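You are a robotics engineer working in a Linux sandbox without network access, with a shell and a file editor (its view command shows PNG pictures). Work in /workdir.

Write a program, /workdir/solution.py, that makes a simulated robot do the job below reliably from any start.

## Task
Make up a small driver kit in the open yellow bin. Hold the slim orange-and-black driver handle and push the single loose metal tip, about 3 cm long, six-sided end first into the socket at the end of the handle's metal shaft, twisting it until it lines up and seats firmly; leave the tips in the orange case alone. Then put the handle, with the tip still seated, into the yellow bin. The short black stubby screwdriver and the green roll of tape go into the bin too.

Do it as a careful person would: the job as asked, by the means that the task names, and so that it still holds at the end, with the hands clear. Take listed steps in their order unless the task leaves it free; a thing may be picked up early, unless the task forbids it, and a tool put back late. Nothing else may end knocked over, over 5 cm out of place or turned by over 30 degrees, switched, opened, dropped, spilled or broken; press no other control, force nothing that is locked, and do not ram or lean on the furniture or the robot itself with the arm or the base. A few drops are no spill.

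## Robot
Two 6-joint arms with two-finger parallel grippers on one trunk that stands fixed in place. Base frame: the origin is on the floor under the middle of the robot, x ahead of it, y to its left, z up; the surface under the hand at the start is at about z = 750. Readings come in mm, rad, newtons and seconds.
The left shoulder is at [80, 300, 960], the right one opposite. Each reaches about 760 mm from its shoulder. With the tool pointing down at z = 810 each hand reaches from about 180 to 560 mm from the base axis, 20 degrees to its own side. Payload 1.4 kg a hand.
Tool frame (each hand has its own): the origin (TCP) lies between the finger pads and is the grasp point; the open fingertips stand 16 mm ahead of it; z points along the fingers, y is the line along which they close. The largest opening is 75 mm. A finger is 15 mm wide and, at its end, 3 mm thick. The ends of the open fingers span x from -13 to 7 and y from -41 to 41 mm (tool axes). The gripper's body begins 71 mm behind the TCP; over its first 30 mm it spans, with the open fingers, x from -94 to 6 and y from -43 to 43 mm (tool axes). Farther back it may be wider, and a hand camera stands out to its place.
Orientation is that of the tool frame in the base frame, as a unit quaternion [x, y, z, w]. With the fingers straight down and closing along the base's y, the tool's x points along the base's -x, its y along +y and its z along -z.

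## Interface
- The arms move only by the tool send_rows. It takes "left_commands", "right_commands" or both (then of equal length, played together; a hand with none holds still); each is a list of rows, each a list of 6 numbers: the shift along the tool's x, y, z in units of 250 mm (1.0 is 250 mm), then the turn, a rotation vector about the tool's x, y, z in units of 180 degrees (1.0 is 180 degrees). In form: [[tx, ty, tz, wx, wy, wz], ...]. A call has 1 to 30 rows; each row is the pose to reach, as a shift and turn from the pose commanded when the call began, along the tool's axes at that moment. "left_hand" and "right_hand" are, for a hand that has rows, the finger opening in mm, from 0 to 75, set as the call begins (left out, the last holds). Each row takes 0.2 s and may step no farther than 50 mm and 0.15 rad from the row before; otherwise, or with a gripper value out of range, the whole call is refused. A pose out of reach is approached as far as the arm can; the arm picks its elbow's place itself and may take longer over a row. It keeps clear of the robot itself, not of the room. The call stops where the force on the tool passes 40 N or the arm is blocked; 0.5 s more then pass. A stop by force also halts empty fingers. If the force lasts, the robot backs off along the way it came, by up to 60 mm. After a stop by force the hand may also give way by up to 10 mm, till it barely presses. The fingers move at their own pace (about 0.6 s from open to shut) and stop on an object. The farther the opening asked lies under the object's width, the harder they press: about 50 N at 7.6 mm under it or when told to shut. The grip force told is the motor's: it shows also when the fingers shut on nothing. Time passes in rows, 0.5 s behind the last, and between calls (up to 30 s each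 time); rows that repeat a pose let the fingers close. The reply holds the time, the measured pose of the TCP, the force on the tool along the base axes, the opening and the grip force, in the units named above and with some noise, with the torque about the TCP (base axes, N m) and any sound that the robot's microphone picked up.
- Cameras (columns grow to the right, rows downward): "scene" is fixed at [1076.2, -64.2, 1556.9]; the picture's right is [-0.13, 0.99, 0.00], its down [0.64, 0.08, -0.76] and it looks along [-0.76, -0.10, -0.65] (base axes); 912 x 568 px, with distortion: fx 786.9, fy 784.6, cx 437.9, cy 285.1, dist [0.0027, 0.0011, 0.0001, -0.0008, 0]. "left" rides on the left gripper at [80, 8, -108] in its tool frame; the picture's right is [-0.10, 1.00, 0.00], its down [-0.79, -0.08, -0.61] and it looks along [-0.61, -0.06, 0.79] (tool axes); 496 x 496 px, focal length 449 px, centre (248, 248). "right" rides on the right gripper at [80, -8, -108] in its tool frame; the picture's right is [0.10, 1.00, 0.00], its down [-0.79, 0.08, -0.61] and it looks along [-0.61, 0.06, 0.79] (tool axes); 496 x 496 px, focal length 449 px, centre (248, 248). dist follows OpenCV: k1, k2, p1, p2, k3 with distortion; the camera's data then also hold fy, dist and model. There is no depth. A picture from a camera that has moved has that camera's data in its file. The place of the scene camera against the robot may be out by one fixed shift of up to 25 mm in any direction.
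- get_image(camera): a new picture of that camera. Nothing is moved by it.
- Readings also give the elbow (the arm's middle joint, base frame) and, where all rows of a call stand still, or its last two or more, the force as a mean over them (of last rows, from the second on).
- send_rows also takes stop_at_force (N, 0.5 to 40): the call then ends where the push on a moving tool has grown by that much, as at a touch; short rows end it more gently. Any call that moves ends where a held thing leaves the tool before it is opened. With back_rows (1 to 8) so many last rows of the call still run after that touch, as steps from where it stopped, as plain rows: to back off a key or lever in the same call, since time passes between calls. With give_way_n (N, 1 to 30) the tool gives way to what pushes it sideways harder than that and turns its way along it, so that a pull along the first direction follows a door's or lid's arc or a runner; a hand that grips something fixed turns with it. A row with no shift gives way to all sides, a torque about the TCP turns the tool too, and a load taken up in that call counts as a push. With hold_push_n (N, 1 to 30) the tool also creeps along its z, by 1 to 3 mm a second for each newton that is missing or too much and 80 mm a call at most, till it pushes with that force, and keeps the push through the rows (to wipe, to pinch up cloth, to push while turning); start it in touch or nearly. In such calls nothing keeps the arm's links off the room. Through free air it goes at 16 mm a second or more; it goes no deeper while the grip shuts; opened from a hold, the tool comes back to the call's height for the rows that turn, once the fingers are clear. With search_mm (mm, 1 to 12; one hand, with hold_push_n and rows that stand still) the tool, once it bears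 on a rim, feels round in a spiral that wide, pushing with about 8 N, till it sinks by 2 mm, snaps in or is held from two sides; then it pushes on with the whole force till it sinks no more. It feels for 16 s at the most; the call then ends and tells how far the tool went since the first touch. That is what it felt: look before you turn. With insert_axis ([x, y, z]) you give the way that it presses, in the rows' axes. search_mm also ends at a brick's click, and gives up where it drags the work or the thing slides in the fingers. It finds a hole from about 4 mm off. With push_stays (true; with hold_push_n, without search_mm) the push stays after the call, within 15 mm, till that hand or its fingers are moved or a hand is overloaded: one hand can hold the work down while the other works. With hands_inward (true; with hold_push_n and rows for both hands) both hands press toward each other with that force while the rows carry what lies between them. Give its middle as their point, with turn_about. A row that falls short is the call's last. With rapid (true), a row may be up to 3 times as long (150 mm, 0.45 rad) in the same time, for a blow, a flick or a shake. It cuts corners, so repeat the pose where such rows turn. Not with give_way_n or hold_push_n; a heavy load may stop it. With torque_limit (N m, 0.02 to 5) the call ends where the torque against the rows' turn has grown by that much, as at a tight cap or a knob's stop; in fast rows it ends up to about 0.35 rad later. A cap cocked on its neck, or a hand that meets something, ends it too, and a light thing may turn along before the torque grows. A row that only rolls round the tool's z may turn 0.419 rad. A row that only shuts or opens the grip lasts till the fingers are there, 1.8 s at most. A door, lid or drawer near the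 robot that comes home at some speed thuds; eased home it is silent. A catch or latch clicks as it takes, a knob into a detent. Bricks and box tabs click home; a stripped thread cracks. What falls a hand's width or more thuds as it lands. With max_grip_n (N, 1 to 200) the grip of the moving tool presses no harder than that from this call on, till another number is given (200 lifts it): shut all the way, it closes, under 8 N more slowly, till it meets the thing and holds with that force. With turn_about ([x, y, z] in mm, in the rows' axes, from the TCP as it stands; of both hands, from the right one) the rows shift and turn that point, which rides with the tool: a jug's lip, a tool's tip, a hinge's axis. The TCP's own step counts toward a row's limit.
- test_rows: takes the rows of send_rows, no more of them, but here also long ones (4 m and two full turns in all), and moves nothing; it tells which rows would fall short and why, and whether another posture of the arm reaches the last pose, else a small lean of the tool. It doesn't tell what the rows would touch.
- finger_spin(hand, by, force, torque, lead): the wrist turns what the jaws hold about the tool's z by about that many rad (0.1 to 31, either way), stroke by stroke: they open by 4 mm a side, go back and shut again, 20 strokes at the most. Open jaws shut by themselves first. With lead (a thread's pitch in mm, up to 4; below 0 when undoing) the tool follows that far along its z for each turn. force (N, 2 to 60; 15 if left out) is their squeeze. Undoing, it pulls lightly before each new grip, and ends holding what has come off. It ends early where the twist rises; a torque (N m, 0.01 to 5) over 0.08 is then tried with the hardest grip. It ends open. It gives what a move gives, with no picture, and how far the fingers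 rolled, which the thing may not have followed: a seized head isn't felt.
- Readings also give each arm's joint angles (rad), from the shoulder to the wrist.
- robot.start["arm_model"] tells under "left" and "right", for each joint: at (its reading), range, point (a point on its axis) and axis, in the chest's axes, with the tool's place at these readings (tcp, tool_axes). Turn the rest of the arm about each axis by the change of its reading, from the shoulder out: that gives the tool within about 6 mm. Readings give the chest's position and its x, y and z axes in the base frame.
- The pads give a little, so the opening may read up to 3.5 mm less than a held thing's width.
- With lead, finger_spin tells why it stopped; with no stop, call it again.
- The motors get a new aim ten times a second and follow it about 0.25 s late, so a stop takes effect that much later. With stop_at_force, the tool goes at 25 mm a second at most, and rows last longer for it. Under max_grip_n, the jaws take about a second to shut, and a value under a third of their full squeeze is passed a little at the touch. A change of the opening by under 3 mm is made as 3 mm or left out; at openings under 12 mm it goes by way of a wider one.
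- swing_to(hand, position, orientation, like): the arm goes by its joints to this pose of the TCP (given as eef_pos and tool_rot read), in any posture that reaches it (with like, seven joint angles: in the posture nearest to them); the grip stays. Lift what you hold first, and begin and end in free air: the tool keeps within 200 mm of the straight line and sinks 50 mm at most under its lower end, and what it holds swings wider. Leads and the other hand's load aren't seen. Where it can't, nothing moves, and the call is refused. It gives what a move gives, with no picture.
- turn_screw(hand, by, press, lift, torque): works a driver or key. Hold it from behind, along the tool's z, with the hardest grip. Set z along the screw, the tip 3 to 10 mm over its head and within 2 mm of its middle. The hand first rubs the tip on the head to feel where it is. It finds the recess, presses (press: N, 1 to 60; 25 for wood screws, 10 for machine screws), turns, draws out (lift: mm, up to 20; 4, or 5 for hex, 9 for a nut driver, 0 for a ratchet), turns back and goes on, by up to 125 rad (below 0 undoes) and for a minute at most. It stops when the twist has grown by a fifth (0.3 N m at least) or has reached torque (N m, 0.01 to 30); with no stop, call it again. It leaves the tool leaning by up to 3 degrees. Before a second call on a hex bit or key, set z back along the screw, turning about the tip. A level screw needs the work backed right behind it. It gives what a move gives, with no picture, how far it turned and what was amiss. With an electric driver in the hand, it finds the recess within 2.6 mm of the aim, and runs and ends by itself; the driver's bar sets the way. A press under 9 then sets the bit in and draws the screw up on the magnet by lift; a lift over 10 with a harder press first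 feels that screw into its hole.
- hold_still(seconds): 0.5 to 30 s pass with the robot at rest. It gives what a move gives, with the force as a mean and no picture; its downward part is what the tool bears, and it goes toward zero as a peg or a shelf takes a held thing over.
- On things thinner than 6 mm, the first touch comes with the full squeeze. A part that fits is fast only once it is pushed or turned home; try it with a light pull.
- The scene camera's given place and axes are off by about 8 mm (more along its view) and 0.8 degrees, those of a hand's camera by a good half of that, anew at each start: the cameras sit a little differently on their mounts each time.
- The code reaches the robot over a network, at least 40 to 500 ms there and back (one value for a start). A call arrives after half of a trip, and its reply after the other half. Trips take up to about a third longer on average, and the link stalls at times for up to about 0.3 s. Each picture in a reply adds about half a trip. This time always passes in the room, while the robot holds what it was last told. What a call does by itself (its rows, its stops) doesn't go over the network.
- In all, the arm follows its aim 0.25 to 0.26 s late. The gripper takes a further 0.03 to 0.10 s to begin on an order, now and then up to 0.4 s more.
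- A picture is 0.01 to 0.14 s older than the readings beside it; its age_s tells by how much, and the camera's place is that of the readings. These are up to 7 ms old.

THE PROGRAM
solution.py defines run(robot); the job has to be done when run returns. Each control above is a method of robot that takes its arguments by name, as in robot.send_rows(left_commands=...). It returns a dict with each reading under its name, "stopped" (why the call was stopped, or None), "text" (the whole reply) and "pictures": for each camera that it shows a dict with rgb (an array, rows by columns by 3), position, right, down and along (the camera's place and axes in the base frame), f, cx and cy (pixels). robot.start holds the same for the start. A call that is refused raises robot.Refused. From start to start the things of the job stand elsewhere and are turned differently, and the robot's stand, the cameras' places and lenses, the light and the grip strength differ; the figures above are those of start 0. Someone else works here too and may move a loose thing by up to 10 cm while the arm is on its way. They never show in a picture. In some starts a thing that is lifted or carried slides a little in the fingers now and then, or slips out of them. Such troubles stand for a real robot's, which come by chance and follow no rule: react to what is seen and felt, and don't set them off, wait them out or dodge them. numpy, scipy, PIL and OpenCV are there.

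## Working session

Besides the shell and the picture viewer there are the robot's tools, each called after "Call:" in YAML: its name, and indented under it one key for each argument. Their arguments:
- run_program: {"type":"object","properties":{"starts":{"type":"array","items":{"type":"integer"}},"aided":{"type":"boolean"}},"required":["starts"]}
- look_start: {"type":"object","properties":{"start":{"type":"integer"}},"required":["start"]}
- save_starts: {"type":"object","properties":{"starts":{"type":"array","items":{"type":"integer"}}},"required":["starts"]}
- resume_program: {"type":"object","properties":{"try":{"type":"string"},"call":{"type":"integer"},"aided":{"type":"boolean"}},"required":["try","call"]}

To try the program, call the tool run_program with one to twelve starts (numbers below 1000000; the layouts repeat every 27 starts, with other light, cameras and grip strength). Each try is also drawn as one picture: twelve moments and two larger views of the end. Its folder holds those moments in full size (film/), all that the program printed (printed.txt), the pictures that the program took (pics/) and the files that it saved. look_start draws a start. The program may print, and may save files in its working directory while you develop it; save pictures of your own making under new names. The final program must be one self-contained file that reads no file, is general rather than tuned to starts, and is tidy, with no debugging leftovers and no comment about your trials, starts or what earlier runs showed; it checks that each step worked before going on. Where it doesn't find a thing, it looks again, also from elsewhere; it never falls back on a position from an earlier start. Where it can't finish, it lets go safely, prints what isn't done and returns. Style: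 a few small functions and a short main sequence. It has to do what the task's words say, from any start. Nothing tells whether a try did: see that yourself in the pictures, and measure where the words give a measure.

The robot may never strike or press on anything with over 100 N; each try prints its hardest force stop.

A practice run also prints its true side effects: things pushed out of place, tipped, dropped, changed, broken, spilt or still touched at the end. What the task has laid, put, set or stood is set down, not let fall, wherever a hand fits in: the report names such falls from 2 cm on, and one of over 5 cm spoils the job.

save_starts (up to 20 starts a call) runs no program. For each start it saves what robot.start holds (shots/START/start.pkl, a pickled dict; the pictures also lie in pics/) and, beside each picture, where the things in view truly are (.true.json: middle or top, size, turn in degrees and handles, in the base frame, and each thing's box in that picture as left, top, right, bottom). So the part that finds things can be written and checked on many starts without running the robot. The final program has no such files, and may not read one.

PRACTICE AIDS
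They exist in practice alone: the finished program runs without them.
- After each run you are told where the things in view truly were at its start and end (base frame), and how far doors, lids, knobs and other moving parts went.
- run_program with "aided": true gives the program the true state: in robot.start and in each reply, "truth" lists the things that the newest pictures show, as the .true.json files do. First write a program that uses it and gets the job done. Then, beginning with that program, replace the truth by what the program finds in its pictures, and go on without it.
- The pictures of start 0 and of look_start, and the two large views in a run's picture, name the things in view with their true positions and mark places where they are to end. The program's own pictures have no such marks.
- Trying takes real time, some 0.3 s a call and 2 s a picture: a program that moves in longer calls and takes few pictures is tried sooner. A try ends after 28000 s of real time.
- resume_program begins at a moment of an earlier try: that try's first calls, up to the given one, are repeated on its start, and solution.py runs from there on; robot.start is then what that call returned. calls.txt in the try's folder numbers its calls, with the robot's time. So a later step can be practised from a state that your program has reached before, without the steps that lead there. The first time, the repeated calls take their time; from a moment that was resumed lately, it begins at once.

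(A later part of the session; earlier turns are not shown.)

View /tmp/a.png

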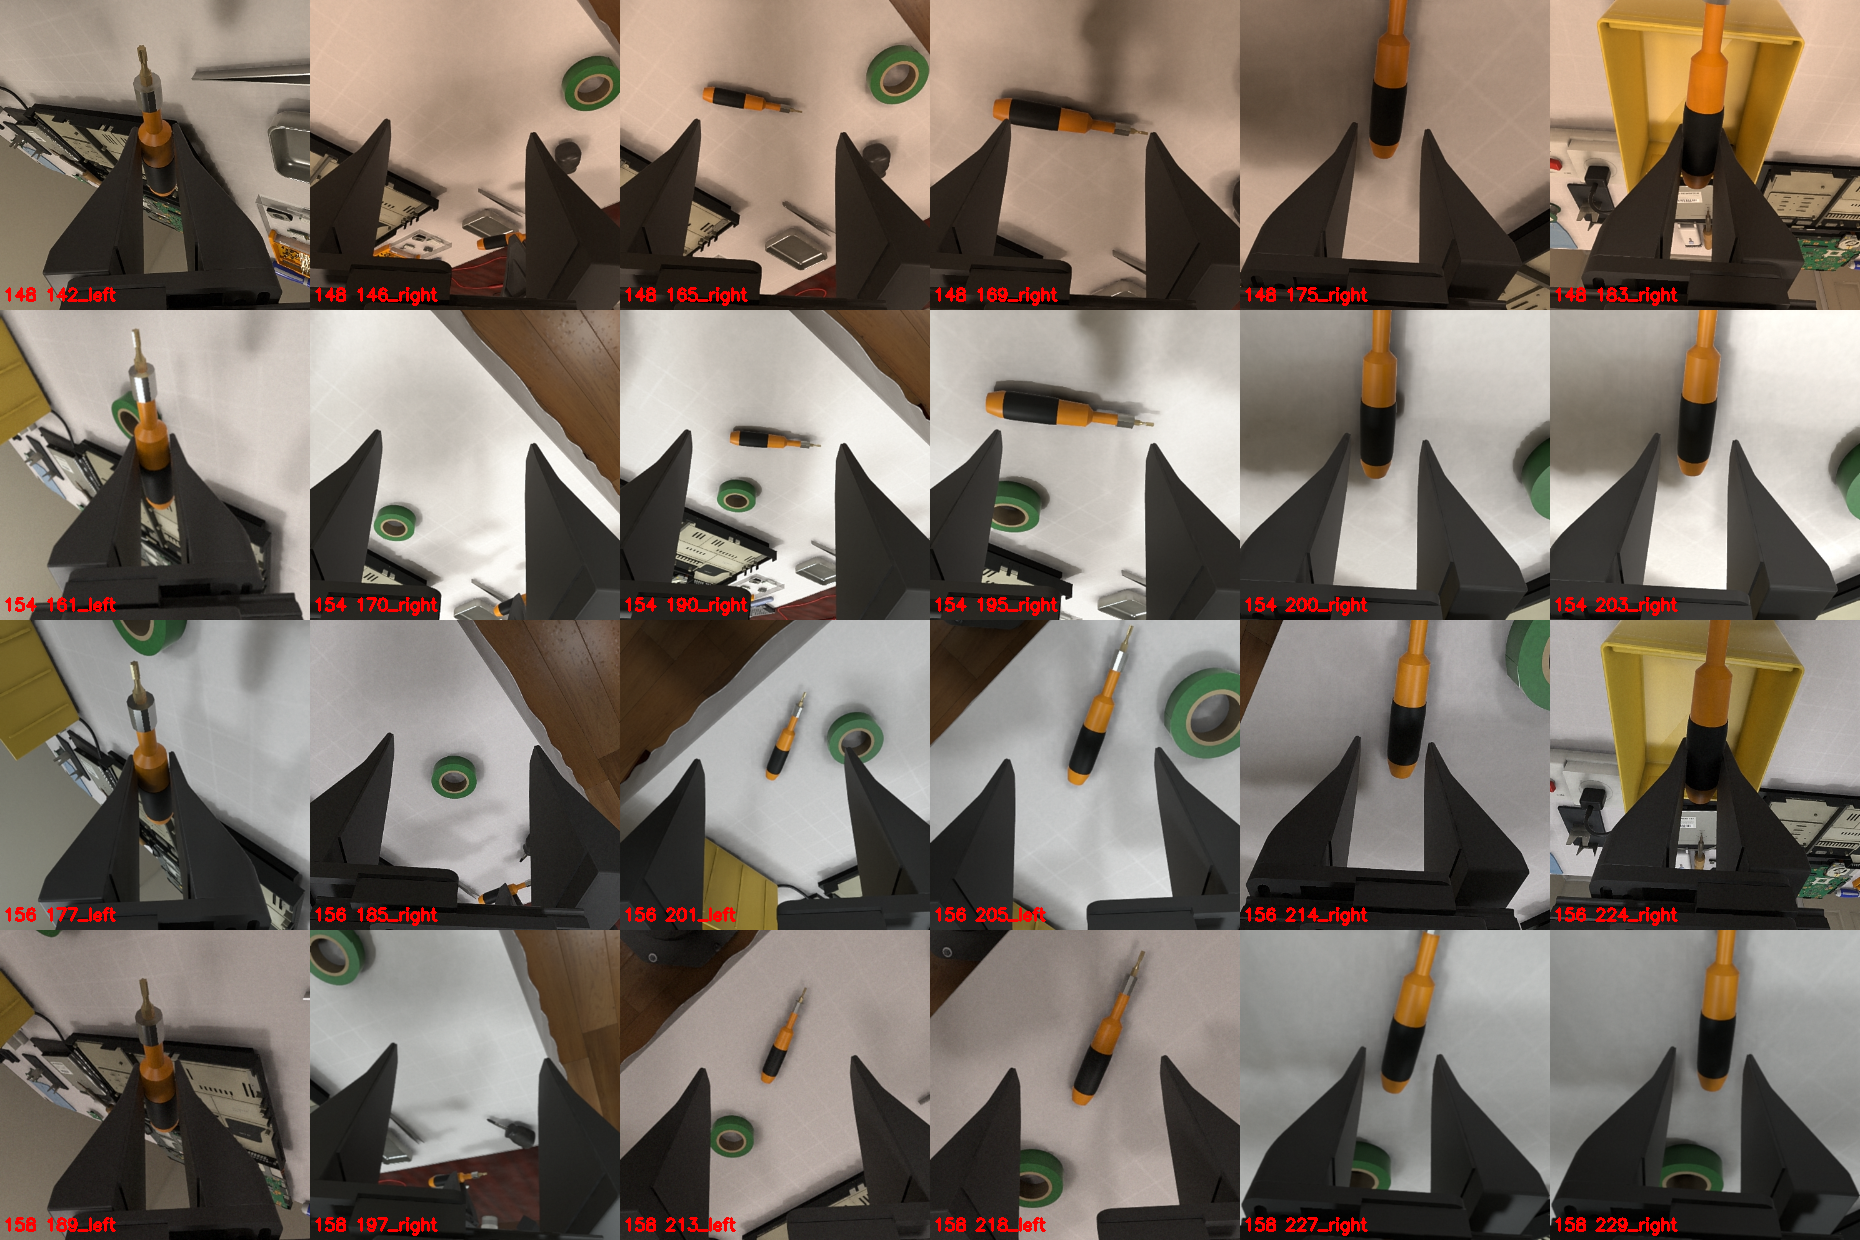

